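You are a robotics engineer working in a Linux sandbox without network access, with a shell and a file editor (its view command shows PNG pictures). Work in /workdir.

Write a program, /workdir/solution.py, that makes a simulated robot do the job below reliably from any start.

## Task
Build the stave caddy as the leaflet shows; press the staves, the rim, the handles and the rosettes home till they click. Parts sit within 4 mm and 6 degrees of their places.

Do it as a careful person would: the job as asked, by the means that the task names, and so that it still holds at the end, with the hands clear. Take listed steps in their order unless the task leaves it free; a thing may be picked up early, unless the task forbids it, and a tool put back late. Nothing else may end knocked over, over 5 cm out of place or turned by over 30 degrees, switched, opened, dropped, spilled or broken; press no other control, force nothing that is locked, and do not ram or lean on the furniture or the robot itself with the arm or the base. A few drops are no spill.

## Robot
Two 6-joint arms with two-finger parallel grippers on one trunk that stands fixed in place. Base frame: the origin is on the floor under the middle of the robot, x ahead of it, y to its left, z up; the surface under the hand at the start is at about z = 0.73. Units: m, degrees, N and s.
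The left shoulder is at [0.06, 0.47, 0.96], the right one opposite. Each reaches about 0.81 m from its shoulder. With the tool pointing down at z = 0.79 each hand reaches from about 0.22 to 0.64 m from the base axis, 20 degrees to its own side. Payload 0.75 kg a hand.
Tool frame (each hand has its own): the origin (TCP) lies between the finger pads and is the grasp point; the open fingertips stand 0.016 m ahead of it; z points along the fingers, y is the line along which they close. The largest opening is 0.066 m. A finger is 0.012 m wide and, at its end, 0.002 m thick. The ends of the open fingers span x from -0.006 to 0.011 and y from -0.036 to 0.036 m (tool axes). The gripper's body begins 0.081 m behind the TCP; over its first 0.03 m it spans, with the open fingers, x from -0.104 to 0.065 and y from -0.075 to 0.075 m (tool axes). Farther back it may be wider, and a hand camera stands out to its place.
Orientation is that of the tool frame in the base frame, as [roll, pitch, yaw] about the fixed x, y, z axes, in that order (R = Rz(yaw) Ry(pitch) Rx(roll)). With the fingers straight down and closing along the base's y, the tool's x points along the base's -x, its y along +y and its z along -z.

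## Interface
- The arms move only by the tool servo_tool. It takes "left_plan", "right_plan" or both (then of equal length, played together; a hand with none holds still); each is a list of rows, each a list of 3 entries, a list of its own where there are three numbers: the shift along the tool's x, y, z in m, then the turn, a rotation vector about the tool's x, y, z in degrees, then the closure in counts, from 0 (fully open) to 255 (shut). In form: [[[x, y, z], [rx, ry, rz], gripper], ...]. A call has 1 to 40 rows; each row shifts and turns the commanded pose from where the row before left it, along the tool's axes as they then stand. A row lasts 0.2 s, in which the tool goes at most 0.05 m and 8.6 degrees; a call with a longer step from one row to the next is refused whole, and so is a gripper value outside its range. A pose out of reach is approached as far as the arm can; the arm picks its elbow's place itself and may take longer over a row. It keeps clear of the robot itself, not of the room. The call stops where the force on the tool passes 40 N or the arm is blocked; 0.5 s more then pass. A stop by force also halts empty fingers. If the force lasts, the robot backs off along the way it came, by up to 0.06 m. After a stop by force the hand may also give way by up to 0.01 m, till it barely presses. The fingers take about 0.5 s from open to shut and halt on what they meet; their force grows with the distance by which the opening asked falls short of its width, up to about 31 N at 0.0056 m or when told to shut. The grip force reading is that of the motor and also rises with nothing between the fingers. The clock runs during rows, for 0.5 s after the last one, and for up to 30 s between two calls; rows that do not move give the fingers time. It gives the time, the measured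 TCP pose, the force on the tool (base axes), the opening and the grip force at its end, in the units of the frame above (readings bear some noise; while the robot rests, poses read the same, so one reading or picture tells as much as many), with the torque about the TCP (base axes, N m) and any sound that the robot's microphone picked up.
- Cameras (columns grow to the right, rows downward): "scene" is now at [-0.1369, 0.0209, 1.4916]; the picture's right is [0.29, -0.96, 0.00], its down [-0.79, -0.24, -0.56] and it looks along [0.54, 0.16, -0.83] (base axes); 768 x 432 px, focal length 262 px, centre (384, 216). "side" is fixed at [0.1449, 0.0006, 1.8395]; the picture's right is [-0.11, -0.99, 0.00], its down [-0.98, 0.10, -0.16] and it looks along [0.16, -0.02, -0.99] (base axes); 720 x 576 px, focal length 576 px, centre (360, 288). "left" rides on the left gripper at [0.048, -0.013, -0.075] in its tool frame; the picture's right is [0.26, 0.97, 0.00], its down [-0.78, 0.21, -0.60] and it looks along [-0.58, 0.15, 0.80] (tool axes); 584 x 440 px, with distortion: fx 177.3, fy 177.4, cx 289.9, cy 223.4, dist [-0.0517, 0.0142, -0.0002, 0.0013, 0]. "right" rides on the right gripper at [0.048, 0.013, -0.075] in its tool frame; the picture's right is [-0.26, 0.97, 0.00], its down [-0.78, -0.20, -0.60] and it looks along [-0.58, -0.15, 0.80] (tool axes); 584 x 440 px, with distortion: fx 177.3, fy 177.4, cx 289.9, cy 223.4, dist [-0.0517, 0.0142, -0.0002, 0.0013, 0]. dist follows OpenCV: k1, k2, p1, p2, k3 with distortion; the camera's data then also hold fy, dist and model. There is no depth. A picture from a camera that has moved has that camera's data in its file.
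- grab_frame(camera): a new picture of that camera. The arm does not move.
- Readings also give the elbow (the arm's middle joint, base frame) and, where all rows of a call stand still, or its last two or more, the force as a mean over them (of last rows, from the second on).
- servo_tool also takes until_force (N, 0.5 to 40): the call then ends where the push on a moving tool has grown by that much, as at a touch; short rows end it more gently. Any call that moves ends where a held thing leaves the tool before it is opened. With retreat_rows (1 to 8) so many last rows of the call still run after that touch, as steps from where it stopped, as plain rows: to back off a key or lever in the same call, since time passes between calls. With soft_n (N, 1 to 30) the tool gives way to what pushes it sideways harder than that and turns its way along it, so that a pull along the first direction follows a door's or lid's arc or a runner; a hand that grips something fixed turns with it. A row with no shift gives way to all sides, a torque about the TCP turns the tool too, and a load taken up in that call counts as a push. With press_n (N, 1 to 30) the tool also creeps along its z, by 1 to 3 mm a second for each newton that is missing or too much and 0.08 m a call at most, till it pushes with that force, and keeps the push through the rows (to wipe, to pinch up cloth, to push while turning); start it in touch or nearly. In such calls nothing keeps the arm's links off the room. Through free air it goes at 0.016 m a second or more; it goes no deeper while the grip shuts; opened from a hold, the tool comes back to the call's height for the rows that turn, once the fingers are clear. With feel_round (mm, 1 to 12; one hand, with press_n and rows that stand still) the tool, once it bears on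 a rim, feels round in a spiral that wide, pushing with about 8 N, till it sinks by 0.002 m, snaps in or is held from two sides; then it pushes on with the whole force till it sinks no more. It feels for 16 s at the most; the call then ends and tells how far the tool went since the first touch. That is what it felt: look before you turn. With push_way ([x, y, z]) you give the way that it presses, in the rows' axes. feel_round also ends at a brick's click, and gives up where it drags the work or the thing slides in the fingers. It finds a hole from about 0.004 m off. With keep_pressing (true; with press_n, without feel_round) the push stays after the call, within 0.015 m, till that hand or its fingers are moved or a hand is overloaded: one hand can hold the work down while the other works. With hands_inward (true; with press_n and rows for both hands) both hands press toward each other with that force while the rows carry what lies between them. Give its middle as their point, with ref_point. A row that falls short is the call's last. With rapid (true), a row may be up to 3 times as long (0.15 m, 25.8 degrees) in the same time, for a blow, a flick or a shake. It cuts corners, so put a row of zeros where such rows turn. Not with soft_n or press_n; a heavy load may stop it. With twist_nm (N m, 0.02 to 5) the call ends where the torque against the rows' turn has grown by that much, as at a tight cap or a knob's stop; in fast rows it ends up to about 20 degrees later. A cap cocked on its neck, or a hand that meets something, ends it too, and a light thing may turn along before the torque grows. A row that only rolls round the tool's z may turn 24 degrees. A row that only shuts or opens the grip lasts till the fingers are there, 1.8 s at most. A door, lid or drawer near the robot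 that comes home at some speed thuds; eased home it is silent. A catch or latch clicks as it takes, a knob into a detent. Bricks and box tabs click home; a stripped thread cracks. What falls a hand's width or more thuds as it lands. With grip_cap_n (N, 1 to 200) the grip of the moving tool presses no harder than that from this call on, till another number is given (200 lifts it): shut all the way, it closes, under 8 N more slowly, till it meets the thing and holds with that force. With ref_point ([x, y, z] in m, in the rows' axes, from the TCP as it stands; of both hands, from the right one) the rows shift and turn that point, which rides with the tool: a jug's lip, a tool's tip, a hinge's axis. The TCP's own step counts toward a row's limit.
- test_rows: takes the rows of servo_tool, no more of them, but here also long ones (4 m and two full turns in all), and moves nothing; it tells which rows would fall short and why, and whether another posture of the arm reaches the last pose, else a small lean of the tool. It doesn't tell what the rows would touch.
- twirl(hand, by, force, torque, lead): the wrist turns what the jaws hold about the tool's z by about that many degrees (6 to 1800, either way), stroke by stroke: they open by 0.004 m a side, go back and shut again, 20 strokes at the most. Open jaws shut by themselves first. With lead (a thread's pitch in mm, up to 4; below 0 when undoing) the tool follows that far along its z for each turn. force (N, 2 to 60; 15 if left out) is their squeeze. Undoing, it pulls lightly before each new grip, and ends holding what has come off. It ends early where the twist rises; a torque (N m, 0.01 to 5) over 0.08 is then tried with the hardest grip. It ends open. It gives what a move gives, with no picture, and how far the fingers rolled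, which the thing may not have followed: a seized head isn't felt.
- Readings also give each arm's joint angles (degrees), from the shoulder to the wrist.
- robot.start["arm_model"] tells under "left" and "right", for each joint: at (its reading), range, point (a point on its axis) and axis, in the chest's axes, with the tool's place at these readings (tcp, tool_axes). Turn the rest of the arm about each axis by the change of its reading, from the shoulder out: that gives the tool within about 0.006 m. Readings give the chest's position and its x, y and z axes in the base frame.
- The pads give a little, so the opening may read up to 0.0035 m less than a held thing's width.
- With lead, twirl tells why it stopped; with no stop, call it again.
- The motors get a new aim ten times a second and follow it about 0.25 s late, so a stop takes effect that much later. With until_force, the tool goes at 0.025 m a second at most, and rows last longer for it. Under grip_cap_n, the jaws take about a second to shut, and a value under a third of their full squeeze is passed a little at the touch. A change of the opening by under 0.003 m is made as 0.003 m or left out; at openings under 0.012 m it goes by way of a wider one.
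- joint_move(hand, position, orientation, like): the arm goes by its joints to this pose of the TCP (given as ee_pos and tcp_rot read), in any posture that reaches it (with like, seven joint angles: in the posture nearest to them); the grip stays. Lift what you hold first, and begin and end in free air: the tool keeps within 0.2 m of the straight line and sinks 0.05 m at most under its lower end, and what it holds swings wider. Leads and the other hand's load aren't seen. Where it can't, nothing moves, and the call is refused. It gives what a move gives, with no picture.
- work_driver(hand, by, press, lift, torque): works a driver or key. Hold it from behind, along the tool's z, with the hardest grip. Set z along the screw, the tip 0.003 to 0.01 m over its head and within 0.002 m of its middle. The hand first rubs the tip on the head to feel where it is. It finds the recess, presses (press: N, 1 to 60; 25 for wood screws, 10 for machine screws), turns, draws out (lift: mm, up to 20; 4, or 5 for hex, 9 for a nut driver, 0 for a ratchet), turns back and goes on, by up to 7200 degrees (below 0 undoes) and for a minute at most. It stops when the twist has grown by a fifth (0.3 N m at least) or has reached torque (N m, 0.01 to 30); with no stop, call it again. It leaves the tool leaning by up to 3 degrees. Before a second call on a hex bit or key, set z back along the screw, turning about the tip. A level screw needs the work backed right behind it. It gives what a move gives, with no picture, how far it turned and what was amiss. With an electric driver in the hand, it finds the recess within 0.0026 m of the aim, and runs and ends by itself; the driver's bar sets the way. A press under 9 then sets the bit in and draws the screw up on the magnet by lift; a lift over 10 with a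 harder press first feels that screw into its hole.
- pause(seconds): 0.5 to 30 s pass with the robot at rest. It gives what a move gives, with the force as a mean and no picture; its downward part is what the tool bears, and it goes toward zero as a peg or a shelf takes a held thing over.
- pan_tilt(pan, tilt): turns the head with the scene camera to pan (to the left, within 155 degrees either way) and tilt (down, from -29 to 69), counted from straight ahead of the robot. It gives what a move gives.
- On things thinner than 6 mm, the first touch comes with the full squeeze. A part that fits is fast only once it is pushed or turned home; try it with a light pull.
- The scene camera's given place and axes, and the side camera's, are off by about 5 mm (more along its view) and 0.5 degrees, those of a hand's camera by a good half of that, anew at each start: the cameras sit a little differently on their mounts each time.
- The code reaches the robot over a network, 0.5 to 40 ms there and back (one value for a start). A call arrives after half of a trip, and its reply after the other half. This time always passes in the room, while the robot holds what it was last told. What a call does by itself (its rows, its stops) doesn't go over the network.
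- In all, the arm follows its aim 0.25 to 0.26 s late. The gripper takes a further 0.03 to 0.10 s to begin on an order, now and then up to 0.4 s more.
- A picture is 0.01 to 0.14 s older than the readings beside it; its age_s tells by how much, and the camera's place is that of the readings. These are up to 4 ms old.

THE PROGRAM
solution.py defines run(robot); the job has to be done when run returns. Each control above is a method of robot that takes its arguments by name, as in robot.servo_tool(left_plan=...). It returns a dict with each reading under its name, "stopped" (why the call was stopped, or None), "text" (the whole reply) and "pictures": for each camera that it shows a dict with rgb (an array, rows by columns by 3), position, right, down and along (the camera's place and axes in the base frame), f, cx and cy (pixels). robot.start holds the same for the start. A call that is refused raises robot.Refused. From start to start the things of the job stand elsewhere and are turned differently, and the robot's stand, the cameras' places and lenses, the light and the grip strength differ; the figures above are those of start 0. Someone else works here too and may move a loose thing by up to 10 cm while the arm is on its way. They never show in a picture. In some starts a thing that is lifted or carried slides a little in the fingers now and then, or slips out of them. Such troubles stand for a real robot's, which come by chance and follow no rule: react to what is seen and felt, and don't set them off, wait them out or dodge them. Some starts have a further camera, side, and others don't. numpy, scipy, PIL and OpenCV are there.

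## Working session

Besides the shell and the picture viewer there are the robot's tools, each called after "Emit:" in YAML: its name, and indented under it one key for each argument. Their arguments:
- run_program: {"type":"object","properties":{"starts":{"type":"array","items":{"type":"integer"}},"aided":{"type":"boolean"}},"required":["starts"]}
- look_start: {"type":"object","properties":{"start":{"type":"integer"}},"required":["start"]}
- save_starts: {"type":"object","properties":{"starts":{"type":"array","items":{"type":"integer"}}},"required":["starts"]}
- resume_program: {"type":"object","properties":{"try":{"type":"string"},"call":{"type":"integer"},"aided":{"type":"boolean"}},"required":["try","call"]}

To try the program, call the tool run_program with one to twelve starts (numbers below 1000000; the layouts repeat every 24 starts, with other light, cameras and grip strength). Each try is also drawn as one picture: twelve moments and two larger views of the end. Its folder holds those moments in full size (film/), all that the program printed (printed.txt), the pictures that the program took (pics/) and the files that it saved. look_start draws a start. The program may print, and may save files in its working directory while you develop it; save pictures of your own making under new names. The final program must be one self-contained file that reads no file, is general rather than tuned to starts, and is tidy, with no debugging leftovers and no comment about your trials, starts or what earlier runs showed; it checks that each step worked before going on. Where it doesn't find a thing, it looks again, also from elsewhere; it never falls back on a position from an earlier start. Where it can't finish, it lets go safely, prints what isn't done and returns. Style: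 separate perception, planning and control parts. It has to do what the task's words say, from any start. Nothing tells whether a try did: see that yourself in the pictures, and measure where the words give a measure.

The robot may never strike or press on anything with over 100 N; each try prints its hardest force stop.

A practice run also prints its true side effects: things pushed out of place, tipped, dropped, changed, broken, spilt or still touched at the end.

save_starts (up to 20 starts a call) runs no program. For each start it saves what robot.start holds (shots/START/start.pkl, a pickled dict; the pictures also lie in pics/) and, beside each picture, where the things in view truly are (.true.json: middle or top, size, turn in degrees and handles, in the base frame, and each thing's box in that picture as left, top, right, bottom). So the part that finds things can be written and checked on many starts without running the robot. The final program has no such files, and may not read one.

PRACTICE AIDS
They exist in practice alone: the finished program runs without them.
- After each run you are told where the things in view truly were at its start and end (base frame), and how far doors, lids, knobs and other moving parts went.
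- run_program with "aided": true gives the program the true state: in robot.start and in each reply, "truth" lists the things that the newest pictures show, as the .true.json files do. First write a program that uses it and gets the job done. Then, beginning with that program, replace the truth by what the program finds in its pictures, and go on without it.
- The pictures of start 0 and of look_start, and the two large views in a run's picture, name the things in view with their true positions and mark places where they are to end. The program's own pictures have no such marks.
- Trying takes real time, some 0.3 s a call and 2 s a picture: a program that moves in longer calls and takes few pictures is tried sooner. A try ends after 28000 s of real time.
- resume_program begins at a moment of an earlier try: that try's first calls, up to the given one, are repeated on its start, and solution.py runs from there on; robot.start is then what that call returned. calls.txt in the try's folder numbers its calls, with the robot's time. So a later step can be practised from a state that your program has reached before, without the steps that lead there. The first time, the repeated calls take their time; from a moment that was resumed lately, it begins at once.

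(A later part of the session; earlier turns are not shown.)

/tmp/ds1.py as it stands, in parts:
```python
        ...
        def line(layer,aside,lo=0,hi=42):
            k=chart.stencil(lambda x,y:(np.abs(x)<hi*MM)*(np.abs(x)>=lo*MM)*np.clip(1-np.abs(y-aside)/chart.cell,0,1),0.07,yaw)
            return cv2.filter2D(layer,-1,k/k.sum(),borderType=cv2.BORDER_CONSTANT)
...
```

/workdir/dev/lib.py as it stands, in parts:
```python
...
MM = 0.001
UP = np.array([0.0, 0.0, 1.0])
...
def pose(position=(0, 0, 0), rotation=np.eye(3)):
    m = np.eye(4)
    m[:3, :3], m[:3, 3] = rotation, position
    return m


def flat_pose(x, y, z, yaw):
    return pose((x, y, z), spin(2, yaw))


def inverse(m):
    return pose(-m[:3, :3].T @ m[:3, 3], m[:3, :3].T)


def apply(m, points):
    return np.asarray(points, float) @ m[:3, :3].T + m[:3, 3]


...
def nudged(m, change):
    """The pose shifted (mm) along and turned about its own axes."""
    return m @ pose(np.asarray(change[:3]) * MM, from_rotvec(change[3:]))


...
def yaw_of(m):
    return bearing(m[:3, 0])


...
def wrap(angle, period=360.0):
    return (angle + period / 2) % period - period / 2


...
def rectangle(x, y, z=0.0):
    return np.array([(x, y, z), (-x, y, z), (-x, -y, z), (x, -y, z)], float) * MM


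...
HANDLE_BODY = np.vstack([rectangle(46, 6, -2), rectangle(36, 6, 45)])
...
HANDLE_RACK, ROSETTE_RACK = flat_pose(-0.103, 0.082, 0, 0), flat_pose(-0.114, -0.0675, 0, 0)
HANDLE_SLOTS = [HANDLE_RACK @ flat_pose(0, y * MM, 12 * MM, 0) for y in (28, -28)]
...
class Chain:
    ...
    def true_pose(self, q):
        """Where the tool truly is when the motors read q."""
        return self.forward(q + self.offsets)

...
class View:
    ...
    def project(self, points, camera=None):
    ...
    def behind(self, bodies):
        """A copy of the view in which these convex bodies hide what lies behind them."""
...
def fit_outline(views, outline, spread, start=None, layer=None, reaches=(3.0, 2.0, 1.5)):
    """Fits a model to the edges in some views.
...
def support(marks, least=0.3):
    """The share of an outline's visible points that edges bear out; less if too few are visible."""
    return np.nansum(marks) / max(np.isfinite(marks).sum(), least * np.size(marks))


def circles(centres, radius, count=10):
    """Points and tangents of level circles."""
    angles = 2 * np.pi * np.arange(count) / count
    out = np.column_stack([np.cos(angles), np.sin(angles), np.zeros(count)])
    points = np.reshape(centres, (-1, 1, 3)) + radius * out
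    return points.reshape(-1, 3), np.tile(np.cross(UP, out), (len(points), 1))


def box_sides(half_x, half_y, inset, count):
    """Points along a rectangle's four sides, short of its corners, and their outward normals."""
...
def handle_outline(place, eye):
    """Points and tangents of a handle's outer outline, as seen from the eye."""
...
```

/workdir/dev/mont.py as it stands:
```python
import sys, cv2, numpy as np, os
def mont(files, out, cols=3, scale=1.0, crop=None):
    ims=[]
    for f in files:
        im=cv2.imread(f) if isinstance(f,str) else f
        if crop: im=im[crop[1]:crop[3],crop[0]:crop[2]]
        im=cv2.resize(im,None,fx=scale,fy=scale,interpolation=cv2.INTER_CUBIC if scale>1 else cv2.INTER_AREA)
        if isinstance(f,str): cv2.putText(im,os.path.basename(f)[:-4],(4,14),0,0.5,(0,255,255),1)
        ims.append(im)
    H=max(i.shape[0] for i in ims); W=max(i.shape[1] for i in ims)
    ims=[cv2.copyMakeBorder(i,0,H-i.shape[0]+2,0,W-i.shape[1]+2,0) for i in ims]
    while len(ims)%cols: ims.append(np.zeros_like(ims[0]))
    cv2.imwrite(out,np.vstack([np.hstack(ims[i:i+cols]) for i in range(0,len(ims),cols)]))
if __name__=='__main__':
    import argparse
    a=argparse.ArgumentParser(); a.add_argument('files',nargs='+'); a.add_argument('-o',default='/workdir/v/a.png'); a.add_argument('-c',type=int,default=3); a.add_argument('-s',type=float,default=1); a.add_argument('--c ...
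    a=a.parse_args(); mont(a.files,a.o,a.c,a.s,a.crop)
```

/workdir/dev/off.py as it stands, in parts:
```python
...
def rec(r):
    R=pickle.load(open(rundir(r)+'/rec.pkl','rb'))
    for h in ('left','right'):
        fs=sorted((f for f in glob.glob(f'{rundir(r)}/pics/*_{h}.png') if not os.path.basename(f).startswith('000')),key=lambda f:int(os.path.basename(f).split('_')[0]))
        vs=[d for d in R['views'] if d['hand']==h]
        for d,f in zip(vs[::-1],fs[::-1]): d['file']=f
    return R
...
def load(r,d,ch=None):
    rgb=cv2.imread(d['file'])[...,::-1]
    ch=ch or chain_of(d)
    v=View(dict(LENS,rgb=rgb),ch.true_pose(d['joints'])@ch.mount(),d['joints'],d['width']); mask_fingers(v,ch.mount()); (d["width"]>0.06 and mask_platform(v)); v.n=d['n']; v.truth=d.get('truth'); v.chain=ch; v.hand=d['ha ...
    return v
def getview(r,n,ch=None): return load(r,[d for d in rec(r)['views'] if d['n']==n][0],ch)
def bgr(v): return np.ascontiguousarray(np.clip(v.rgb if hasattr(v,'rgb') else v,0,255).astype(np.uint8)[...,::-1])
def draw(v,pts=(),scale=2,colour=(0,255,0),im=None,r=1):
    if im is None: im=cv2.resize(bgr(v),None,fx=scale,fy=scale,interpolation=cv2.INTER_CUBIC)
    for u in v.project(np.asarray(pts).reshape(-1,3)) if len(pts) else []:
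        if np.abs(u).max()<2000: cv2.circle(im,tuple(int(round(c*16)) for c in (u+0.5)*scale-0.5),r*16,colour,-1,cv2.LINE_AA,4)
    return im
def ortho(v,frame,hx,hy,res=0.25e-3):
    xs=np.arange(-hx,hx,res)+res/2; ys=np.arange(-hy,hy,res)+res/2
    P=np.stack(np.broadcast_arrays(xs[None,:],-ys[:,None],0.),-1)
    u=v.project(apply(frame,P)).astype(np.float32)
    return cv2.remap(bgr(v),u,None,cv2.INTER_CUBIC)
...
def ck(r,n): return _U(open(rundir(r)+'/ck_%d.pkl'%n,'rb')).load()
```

```bash
cd /workdir/dev; cut -c1-220 ../runs/077_start107/log.txt | head -70
```

```text
[706] case 0.3700281539872753 /workdir/runs/075_start107/ck_706.pkl second(job); jolt(job, np.array([(0.394,-0.290),(0.369,-0.407)]), [(0,3),(3,3),(-3,3),(3,3),(-3,3),(0,0),(3,0),(-3,0),(3,0)])
[708] handle? 0.042
[708] handle? 0.75
[713] reached [ 0.17 -0.82  1.41]
[714] before 0 3 w 29.6 grip 0.2 t 1251.8 F [0.3 0.4 2.7] [[], []]
[716] capped w 7.4 grip 9.9 t 1254.8 F [-0.1  1.6  5.7] [[], [(array([ 360.83, -394.63]), 52)]]
[718] shut w 7.4 grip 9.7 t 1256.2 F [-0.4  1.   6.2] [[], [(array([ 360.83, -394.63]), 52)]]
[723] reached [-0.03 -0.03  0.05]
[724] before 3 3 w 30.4 grip 0.0 t 1265.7 F [0.7 0.3 1.4] [[], []]
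[726] capped w 8.2 grip 3.8 t 1268.4 F [-0.8  0.1  1. ] [[], [(array([ 360.08, -395.13]), 52)]]
[728] shut w 8.2 grip 4.2 t 1269.7 F [-1.5  0.1  4.1] [[], [(array([ 359.71, -395.76]), 52)]]
[731] reached [ 1.19 -1.29  1.46]
[732] before -3 3 w 30.0 grip 0.1 t 1274.9 F [-0.7 -1.1  2.5] [[], []]
[734] capped w 8.2 grip 4.3 t 1277.9 F [0.1 0.8 3.2] [[], []]
[736] shut w 8.2 grip 4.7 t 1279.2 F [0.6 0.2 2.8] [[], []]
[740] reached [ 0.93 -1.29  1.51]
[741] before 3 3 w 30.0 grip 0.0 t 1286.0 F [-0.6 -0.4  1.5] [[], []]
[743] capped w 8.2 grip 2.7 t 1288.7 F [-1.8 -2.2  3.6] [[], []]
[745] shut w 6.6 grip 29.5 t 1290.1 F [-0.6 -0.6  7.8] [[], []]
[751] reached [ 0.23 -0.13 -0.34]
[752] before -3 3 w 29.6 grip 0.1 t 1300.2 F [0.6 0.  1.4] [[], []]
[754] capped w 6.6 grip 27.5 t 1303.2 F [ 0.2 -0.3  3. ] [[], []]
[756] shut w 6.6 grip 27.1 t 1304.5 F [-0.1 -0.2  2.3] [[], []]
[759] reached [ 0.7  -0.5   0.98]
[760] before 0 0 w 29.6 grip 0.0 t 1309.8 F [-0.1  0.4  2. ] [[], []]
[762] shut w 6.6 grip 30.6 t 1311.8 F [1.3 0.9 5.1] [[], []]
[767] reached [-0.36 -1.16  0.88]
[768] before 3 0 w 30.4 grip 0.1 t 1320.6 F [0.5 0.4 1. ] [[], []]
[770] shut w 6.6 grip 30.0 t 1322.5 F [ 0.  -0.1  3.4] [[], []]
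[773] reached [0.24 0.36 0.37]
[774] before -3 0 w 30.4 grip 0.2 t 1327.7 F [1.6 0.  0.1] [[], []]
[776] shut w 6.6 grip 30.4 t 1330.4 F [1.6 0.5 4. ] [[], []]
[779] reached [ 1.26 -0.76 -0.11]
[780] before 3 0 w 30.4 grip 0.0 t 1335.7 F [ 0.6 -0.2  1.3] [[], []]
[782] shut w 6.6 grip 30.1 t 1337.7 F [ 1.5 -1.   5.6] [[], []]
```

```bash
cd /workdir/dev; cat crop.py; ./py crop.py 077 380 -350 750 90 707 728 range=1 2>&1 | tail -3
```

```text
# usage: crop.py RUN x y z half n...   (mm) -> /workdir/v/a.png ; range=1 takes all views between two calls that show the point
from off import *
import sys
r=sys.argv[1]; p=np.array([float(a) for a in sys.argv[2:5]])*MM; half=float(sys.argv[5])*MM
opt=dict(a.split('=') for a in sys.argv[6:] if '=' in a); ns=[int(a) for a in sys.argv[6:] if '=' not in a]
ims=[]
for d in rec(r)['views']:
    if d['n'] in ns or (len(ns)==2 and 'range' in opt and ns[0]<=d['n']<=ns[1]):
        v=load(r,d); u=v.project(p); h=half/np.linalg.norm(p-v.eye)*177
        if 'range' in opt and not v.shows(p[None])[0]: continue
        S=int(opt.get('S',300)); M=np.array([[2*h/S,0,u[0]-h],[0,2*h/S,u[1]-h]])
        im=cv2.warpAffine(bgr(v),M,(S,S),flags=cv2.INTER_CUBIC|cv2.WARP_INVERSE_MAP); cv2.putText(im,'%d'%d['n'],(4,14),0,0.5,(0,255,255),1); ims.append(im)
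mont(ims[:48],'/workdir/v/a.png',int(opt.get('c',5)),1)
  File "/workdir/dev/mont.py", line 10, in mont
    H=max(i.shape[0] for i in ims); W=max(i.shape[1] for i in ims)
ValueError: max() iterable argument is empty
```

View /workdir/v/a.png

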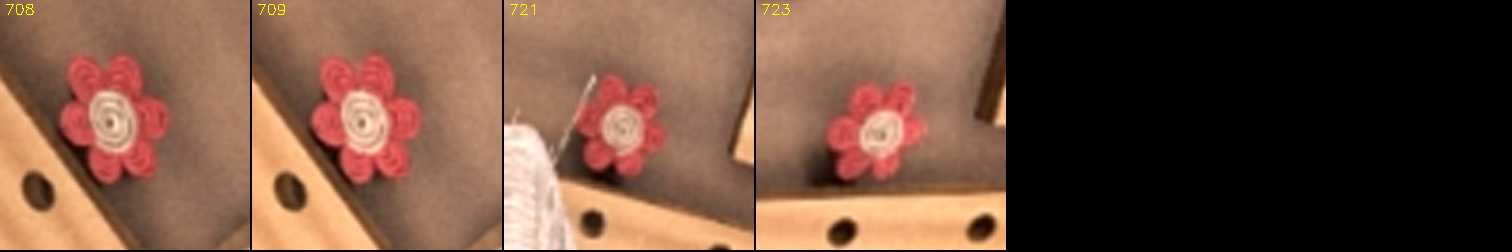

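```bash
cd /workdir/dev; cat views.py; ./py views.py 077 708 714 716 724 726 732; 
```

```text
# usage: views.py RUN [n ...|-k] [c=3] [s=0.9]
from off import *
import sys
r=sys.argv[1]; opt=dict(a.split('=') for a in sys.argv[2:] if '=' in a); ns=[int(a) for a in sys.argv[2:] if '=' not in a]
V=rec(r)['views']
V=V[ns[0]:] if ns and ns[0]<0 else [d for d in V if not ns or d['n'] in ns]
ims=[]
for d in V:
    im=cv2.imread(d['file'])[:int(opt.get('h',345))].copy(); cv2.putText(im,'%d %s'%(d['n'],d['hand'][0]),(4,14),0,0.5,(0,255,255),1); ims.append(im)
mont(ims,'/workdir/v/a.png',int(opt.get('c',3)),float(opt.get('s',0.9)))
```

View /workdir/v/a.png

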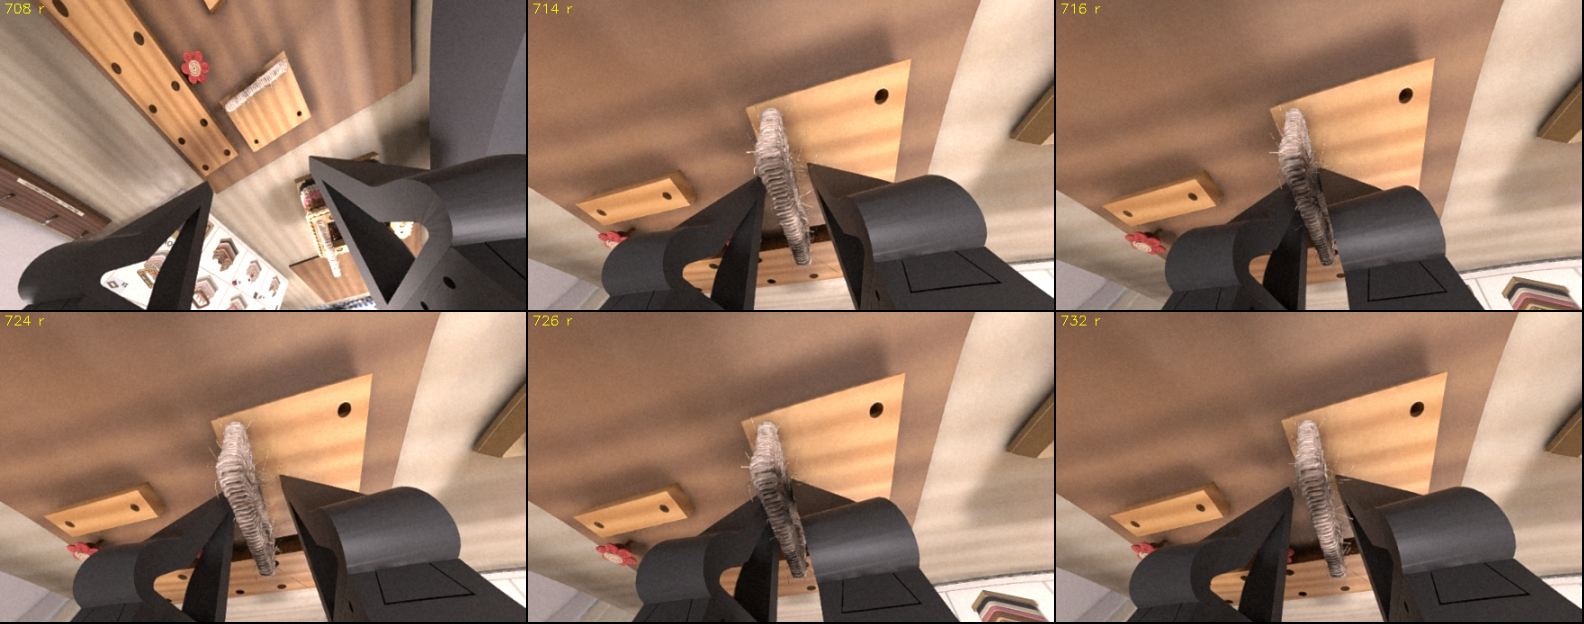

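```bash
cd /workdir/dev; cat > /tmp/z.py <<'EOF'
from off import *
ims=[]
for r,ns in (('076',(715,717,719)),('077',(714,716,718,724,726,734,745,762,770,782))):
    for d in rec(r)['views']:
        if d['n'] in ns:
            v=load(r,d); u=v.project(np.array([0.369,-0.407,0.75])); h=30; S=240
            M=np.array([[2*h/S,0,u[0]-h],[0,2*h/S,u[1]-h]])
            im=cv2.warpAffine(bgr(v),M,(S,S),flags=cv2.INTER_CUBIC|cv2.WARP_INVERSE_MAP); cv2.putText(im,r+' %d'%d['n'],(4,14),0,0.5,(0,255,255),1); ims.append(im)
mont(ims,'/workdir/v/a.png',5,1)
EOF
./py /tmp/z.py
```

```text
(no output)
```

View /workdir/v/a.png

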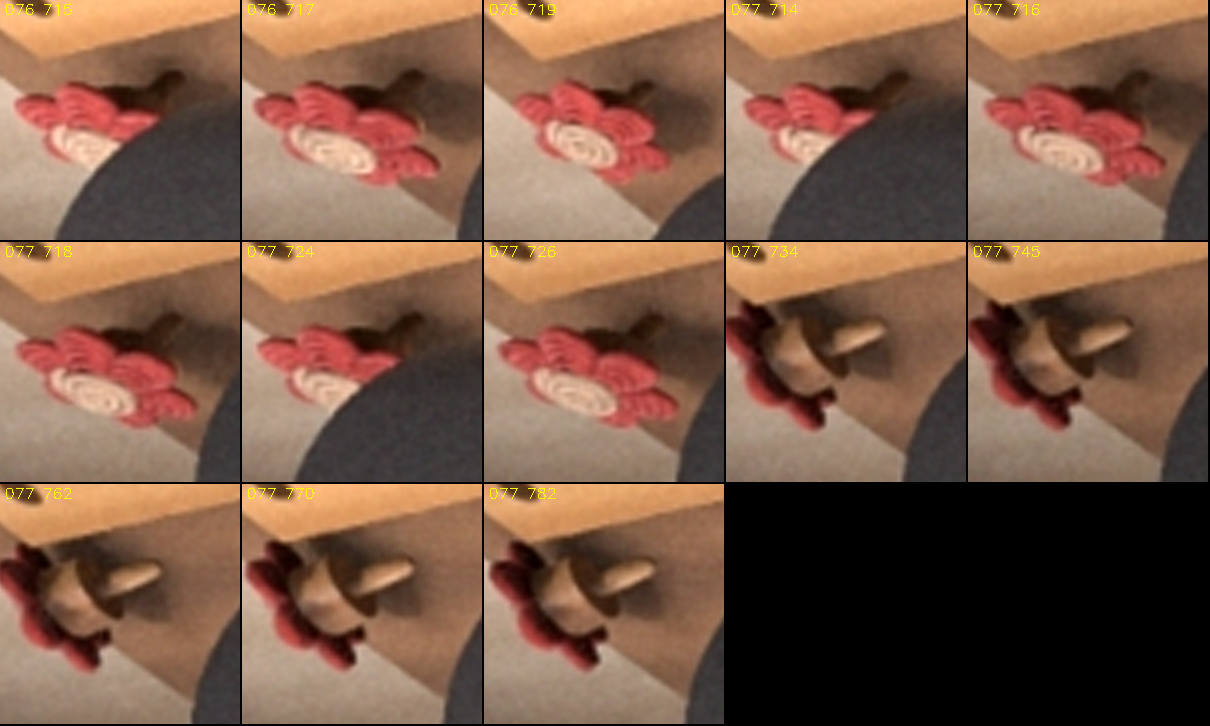

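```bash
cd /workdir/dev; cat off.py | head -70; sed -n 1,200p src/40_edges.py | grep -n "^def \|\"\"\"" | head -50; grep -n "def fit_outline" -A42 src/40_edges.py
```

```text
from lib import *
import pickle,json,glob,os,time
np.set_printoptions(suppress=True,linewidth=220,precision=2)
def rundir(r): return r if os.path.isdir(r) else sorted(glob.glob(f'/workdir/runs/{r}*'))[0]
import functools
@functools.lru_cache(64)
def rec(r):
    R=pickle.load(open(rundir(r)+'/rec.pkl','rb'))
    for h in ('left','right'):
        fs=sorted((f for f in glob.glob(f'{rundir(r)}/pics/*_{h}.png') if not os.path.basename(f).startswith('000')),key=lambda f:int(os.path.basename(f).split('_')[0]))
        vs=[d for d in R['views'] if d['hand']==h]
        for d,f in zip(vs[::-1],fs[::-1]): d['file']=f
    return R
LENS=dict(f=177.3,fy=177.4,cx=289.9,cy=223.4,dist=[-0.0517,0.0142,-0.0002,0.0013,0])
import geo
_p=geo.start(0)['pictures']['right']; LENS={k:_p[k] for k in LENS}
def chain_of(d):
    ch=Chain(d['hand']); ch.offsets=d['offsets']; ch.mount_error=d['mount']; return ch
def load(r,d,ch=None):
    rgb=cv2.imread(d['file'])[...,::-1]
    ch=ch or chain_of(d)
    v=View(dict(LENS,rgb=rgb),ch.true_pose(d['joints'])@ch.mount(),d['joints'],d['width']); mask_fingers(v,ch.mount()); (d["width"]>0.06 and mask_platform(v)); v.n=d['n']; v.truth=d.get('truth'); v.chain=ch; v.hand=d['hand']
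    return v
def getview(r,n,ch=None): return load(r,[d for d in rec(r)['views'] if d['n']==n][0],ch)
def bgr(v): return np.ascontiguousarray(np.clip(v.rgb if hasattr(v,'rgb') else v,0,255).astype(np.uint8)[...,::-1])
def draw(v,pts=(),scale=2,colour=(0,255,0),im=None,r=1):
    if im is None: im=cv2.resize(bgr(v),None,fx=scale,fy=scale,interpolation=cv2.INTER_CUBIC)
    for u in v.project(np.asarray(pts).reshape(-1,3)) if len(pts) else []:
        if np.abs(u).max()<2000: cv2.circle(im,tuple(int(round(c*16)) for c in (u+0.5)*scale-0.5),r*16,colour,-1,cv2.LINE_AA,4)
    return im
def ortho(v,frame,hx,hy,res=0.25e-3):
    xs=np.arange(-hx,hx,res)+res/2; ys=np.arange(-hy,hy,res)+res/2
    P=np.stack(np.broadcast_arrays(xs[None,:],-ys[:,None],0.),-1)
    u=v.project(apply(frame,P)).astype(np.float32)
    return cv2.remap(bgr(v),u,None,cv2.INTER_CUBIC)
from mont import mont
def things(name,truth): return [t for t in truth or [] if name in t['name']]
import lib as _lib
class _U(pickle.Unpickler):
    def persistent_load(self,i): return None
    def find_class(self,m,n): return getattr(_lib,n) if hasattr(_lib,n) and isinstance(getattr(_lib,n),type) and not m.startswith(('numpy','scipy')) else super().find_class(m,n)
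def ck(r,n): return _U(open(rundir(r)+'/ck_%d.pkl'%n,'rb')).load()
7:def edge_strength(view, points, tangents):
8:    """How clearly an edge runs through each point along its tangent (-1 to 1), and whether it shows."""
23:def cord_edges(view, centres, tangents, radius, flat=None):
24:    """Edge strengths on both sides of a round cord, or of one drawn out by the vector flat."""
32:def rod_score(views, feet, tops, count=8):
33:    """How clearly the views show both sides of staves that run from these feet to these tops."""
45:def standing_score(views, places, low, high):
46:    """rod_score for upright staves, between two heights."""
51:def climb(score, start, steps, rounds=5):
52:    """Searches ever finer grids about the best parameters so far; returns them and their score."""
63:def laid_out(trials, points, shift=True):
64:    """A model's points (or, without shift, its directions) for each trial of x, y and yaw."""
71:def trial_of(place):
76:    """A grid on a level plane, for looking at the table from straight above."""
87:        """A small chart of a model, turned by yaw; paint gives its value at a model's x and y."""
93:        """The best places (x, y, yaw, score) of a stencil on a layer, no two closer than apart."""
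105:def box_distance(x, y, half_x, half_y, radius=0.0):
106:    """Distance beyond the outline of a rectangle with rounded corners; negative inside."""
111:def trace(view, points, tangents, image, reach):
112:    """The edges next to an outline: their pixels, normals and weights; NaN weighs what is hidden."""
128:def fit_outline(views, outline, spread, start=None, layer=None, reaches=(3.0, 2.0, 1.5)):
129:    """Fits a model to the edges in some views.
134:    """
151:def support(marks, least=0.3):
152:    """The share of an outline's visible points that edges bear out; less if too few are visible."""
156:def circles(centres, radius, count=10):
157:    """Points and tangents of level circles."""
164:def box_sides(half_x, half_y, inset, count):
165:    """Points along a rectangle's four sides, short of its corners, and their outward normals."""
176:def moved(place, change):
177:    """A level pose shifted along the base's x and y (mm), turned and, with a fourth number, raised."""
182:def fit_load(view, tool, load, outline, reaches=(3, 2, 1.5)):
183:    """The pose in the tool frame of a part that may have slid or swung in the fingers, and its support.
186:    """
128:def fit_outline(views, outline, spread, start=None, layer=None, reaches=(3.0, 2.0, 1.5)):
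129-    """Fits a model to the edges in some views.
130-
131-    outline(parameters, eye) gives the model's points and tangents; each parameter is expected
132-    within its spread of zero. Returns the parameters, and for each view and point how well an
133-    edge bears it out (0 to 1; NaN where it is hidden).
134-    """
135-    spread = np.array(spread, float)
136-    x = np.zeros(len(spread)) if start is None else start / spread
137-    images = [view.rgb if layer is None else layer(view) for view in views]
138-
139-    def misses(x):
140-        return np.array([((view.project(outline(x * spread, view.eye)[0]) - edge) * normal).sum(1)
141-                         for view, (edge, normal, _) in zip(views, traces)])
142-
143-    for reach in reaches:
144-        traces = [trace(view, *outline(x * spread, view.eye), image, reach) for view, image in zip(views, images)]
145-        weights = np.array([t[2] for t in traces])
146-        x = gauss_newton(lambda x: np.r_[(soften(misses(x), 0.15 * reach) * np.nan_to_num(weights)).ravel(),
147-                                         soften(x, 1.0)], x, 3)
148-    return x * spread, weights * (np.abs(misses(x)) < 0.8)
149-
150-
151-def support(marks, least=0.3):
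152-    """The share of an outline's visible points that edges bear out; less if too few are visible."""
153-    return np.nansum(marks) / max(np.isfinite(marks).sum(), least * np.size(marks))
154-
155-
156-def circles(centres, radius, count=10):
157-    """Points and tangents of level circles."""
158-    angles = 2 * np.pi * np.arange(count) / count
159-    out = np.column_stack([np.cos(angles), np.sin(angles), np.zeros(count)])
160-    points = np.reshape(centres, (-1, 1, 3)) + radius * out
161-    return points.reshape(-1, 3), np.tile(np.cross(UP, out), (len(points), 1))
162-
163-
164-def box_sides(half_x, half_y, inset, count):
165-    """Points along a rectangle's four sides, short of its corners, and their outward normals."""
166-    points, normals = [], []
167-    for angle, (out, along) in zip((0, 90, 180, 270), itertools.cycle([(half_x, half_y), (half_y, half_x)])):
168-        points += [out * heading(angle) + s * heading(angle + 90) for s in np.linspace(inset - along, along - inset, count)]
169-        normals += [heading(angle)] * count
170-    return np.array(points), np.array(normals)
```

```bash
cd /workdir/dev; cat > /tmp/z.py <<'EOF'
from off import *
job=ck('075_start107',706); rack=job.places['rack']; F=rack@HANDLE_RACK@pose((0,0,0.012))
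ims=[]
for n in (708,714,716,724,732,734):
    v=getview('077',n); im=ortho(v,F,0.065,0.055,0.25e-3)
    for x in (-46,46): cv2.line(im,(int((x+65)*4),0),(int((x+65)*4),440),(0,255,0),1)
    for y in (-38,38,-28,28): cv2.line(im,(0,int((55-y)*4)),(520,int((55-y)*4)),(0,255,0),1)
    cv2.putText(im,'%d'%n,(4,14),0,0.5,(0,255,255),1); ims.append(im)
mont(ims,'/workdir/v/a.png',3,1)
EOF
./py /tmp/z.py
```

```text
(no output)
```

View /workdir/v/a.png

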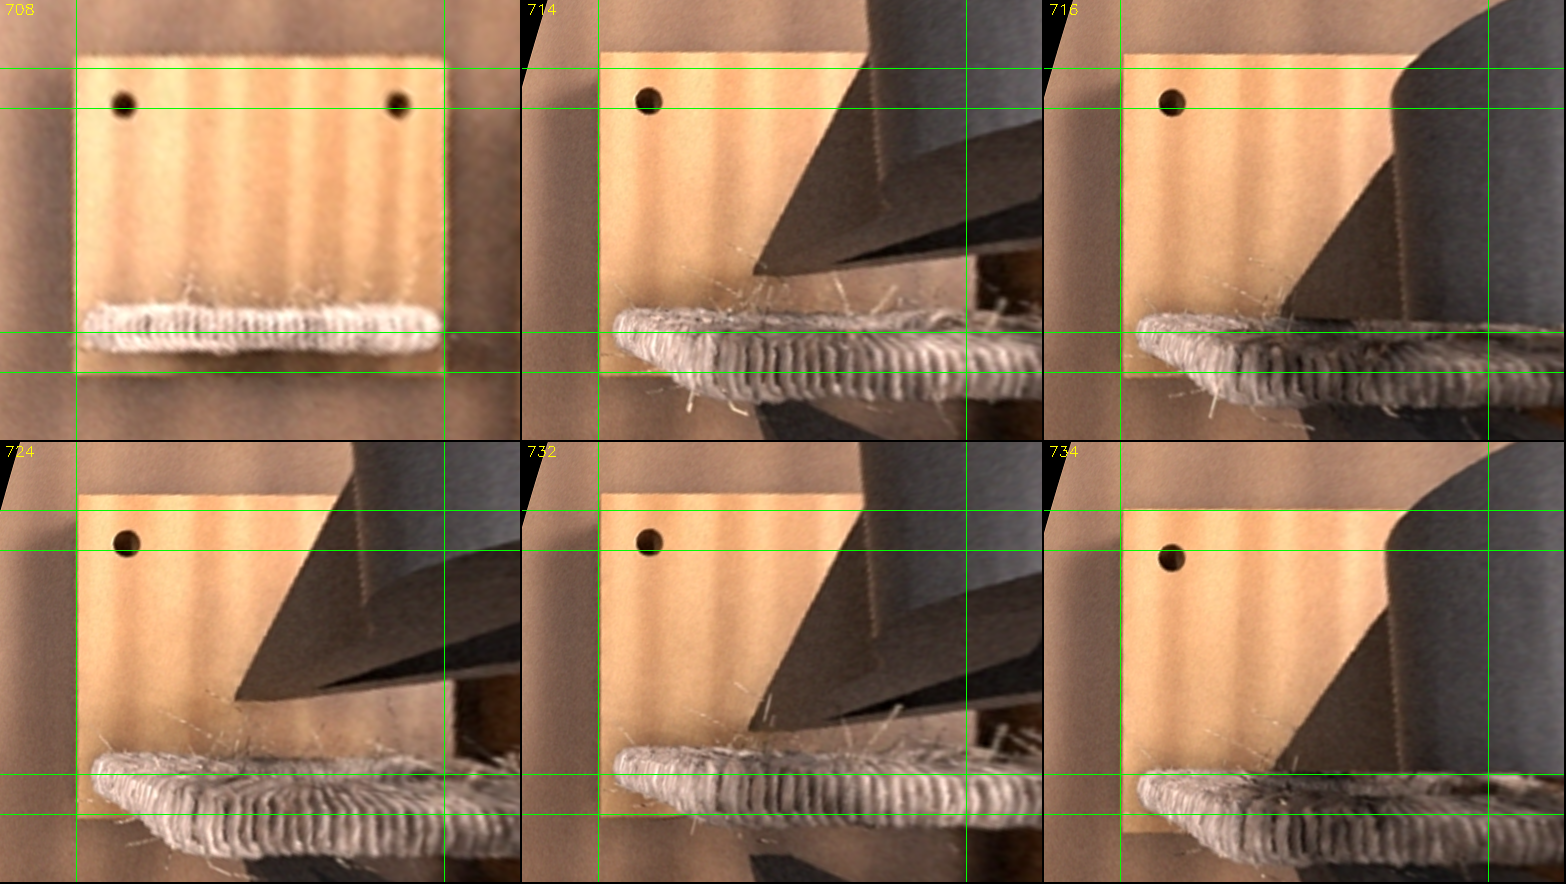

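```bash
cd /workdir/dev; cat > /tmp/z.py <<'EOF'
from off import *
job=ck('075_start107',706); rack=job.places['rack']; F=rack@HANDLE_RACK@pose((0,0,0.012)); slot=rack@HANDLE_SLOTS[1]
sides,normals=box_sides(0.046,0.040,0.003,16)
holes,ht=circles(rectangle(34,28),3.3*MM,12)
P=np.vstack([sides,holes]); T=np.vstack([np.cross(UP,normals),ht])
ims=[]
for n in (714,716,724,726,732,734,741,745,752,754,760,762,768,770,774,776,780,782):
    v=getview('077',n)
    vv=v.behind([apply(slot,HANDLE_BODY)])
    c,m=fit_outline([vv],lambda c,eye:(apply(F@flat_pose(c[0]*MM,c[1]*MM,0,c[2]),P),T@(F@flat_pose(0,0,0,c[2]))[:3,:3].T),(4,4,2),reaches=(8,5,3,2,1.5))
    S=F@flat_pose(c[0]*MM,c[1]*MM,0,c[2])@pose((0,-0.028,0))
    tool=v.chain.true_pose(v.joints)
    h,mh=fit_outline([v],lambda c,eye:handle_outline(nudged(slot,c),eye),(3,3,0.3,2,0.3,1),reaches=(8,5,3,2,1.5))
    print(n,'rack',c,round(support(m),2),'tcp in slot',apply(inverse(S),tool[:3,3])/MM,round(wrap(yaw_of(tool)-yaw_of(S),180),2),'handle',h,round(support(mh),2))
    if n in (714,724,732,741): ims.append(draw(v,handle_outline(nudged(slot,h),v.eye)[0])[150:650,300:900])
mont(ims,'/workdir/v/a.png',2,1)
EOF
./py /tmp/z.py; grep -h -A1 "handle grip" ../runs/07[35]_*/log.txt | grep reached | cut -c1-60 | head -50
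```

```text
714 rack [ 0.47  1.81 -0.09] 0.84 tcp in slot [-0.6  -2.63 19.19] -0.02 handle [ 1.42  1.33  0.53  1.2  -0.69  0.31] 0.59
716 rack [ 0.79  1.29 -0.14] 0.95 tcp in slot [-0.23 -0.87 19.02] -0.36 handle [ 1.7  -0.03 -0.19  0.34 -0.16 -0.37] 0.84
724 rack [ 0.52  1.63 -0.12] 0.86 tcp in slot [-0.44  1.34 20.55] 0.11 handle [ 1.77  0.77  0.62  1.7  -1.67  0.27] 0.74
726 rack [ 0.5   1.21 -0.16] 0.95 tcp in slot [-0.76  0.05 19.21] 0.06 handle [ 1.5  -0.4   0.14 -0.01 -0.25 -1.16] 0.78
732 rack [ 0.67  1.94 -0.11] 0.86 tcp in slot [-1.79 -6.23 19.14] 0.02 handle [ 0.47  0.29 -0.26 -0.84  0.23 -1.34] 0.65
734 rack [ 0.69 -2.   -0.27] 0.95 tcp in slot [-1.07 -0.98 19.18] 0.07 handle [-1.36 -2.75 -0.92 -0.9   0.16 -0.24] 0.42
741 rack [ 0.63 -2.11 -0.22] 0.9 tcp in slot [-1.47  3.81 19.09] -0.08 handle [-0.54 -2.91  0.2  -2.73 -0.98  0.37] 0.54
745 rack [ 0.74 -1.12 -0.2 ] 0.97 tcp in slot [-1.22  0.79 19.25] -0.1 handle [ 2.31 -0.65 -0.05  1.05 -0.52  0.51] 0.64
752 rack [ 1.   -0.37 -0.32] 0.86 tcp in slot [-1.06 -2.77 20.94] 0.12 handle [ 2.39  0.44  0.24  1.9  -1.39  0.04] 0.68
754 rack [ 0.97 -2.26 -0.19] 0.89 tcp in slot [-4.05 -0.09 19.39] 0.4 handle [ 0.13 -2.83 -0.17  0.02 -0.12 -0.68] 0.6
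760 rack [ 0.96 -2.63 -0.14] 0.89 tcp in slot [-1.6   2.13 19.62] 0.13 handle [-1.46 -2.66  0.28 -3.15 -0.32  0.21] 0.61
762 rack [ 0.84 -1.23 -0.26] 0.92 tcp in slot [-1.5   0.15 19.51] 0.06 handle [ 2.11 -2.07 -0.25 -0.35 -0.44 -0.39] 0.79
768 rack [ 0.76 -1.31 -0.16] 0.82 tcp in slot [-0.33  3.15 19.72] 0.05 handle [ 2.19 -1.06  0.47  1.81 -1.61  0.48] 0.77
770 rack [ 0.96  1.89 -0.39] 0.95 tcp in slot [-0.55 -1.03 19.08] -0.12 handle [ 2.12  0.55 -0.2  -0.19 -1.01 -0.03] 0.67
774 rack [ 1.08  1.78 -0.45] 0.89 tcp in slot [-1.06 -4.43 20.23] 0.24 handle [ 1.17 -0.15 -0.63  0.22  0.04 -1.  ] 0.6
776 rack [ 0.83 -2.73 -0.14] 0.92 tcp in slot [-1.73  0.73 19.64] 0.44 handle [ 1.8  -3.03  0.08 -0.48  0.22 -0.3 ] 0.75
780 rack [ 0.58 -3.44 -0.29] 0.88 tcp in slot [-1.72  5.68 20.71] 0.29 handle [-1.48 -2.55  0.11 -1.49 -1.8  -0.19] 0.48
782 rack [ 0.86  2.17 -0.25] 0.97 tcp in slot [-1.89 -0.23 20.02] 0.15 handle [ 2.13  1.84 -0.08  0.46 -1.22  0.69] 0.76
[615] reached [ 1.64  0.18 -0.05]
[686] reached [-0.61  0.32 -0.46]
[628] reached [-0.48 -0.18 -0.3 ]
[650] reached [-0.17  0.05 -0.32]
[629] reached [-0.49  0.56 -0.4 ]
[656] reached [-0.5  -0.02 -0.34]
[699] reached [-1.38  0.08  0.01]
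[777] reached [-0.09 -0.11 -0.65]
[583] reached [ 0.06  0.09 -0.01]
[654] reached [-1.13  0.71 -1.69]
[589] reached [-0.35  0.72 -1.31]
[619] reached [-0.39  0.67 -0.  ]
[675] reached [-0.29  0.34  0.33]
[711] reached [ 0.07 -0.52  1.45]
[678] reached [ 0.08  1.16 -0.38]
[700] reached [-0.49 -0.03 -0.31]
[865] reached [-1.99  1.05  0.73]
[900] reached [-0.13 -1.81 -0.2 ]
[626] reached [-0.51  0.17 -0.08]
[650] reached [ 1.43 -0.75  0.42]
[668] reached [-0.03  0.14 -0.79]
[692] reached [-1.28 -0.32 -0.59]
```

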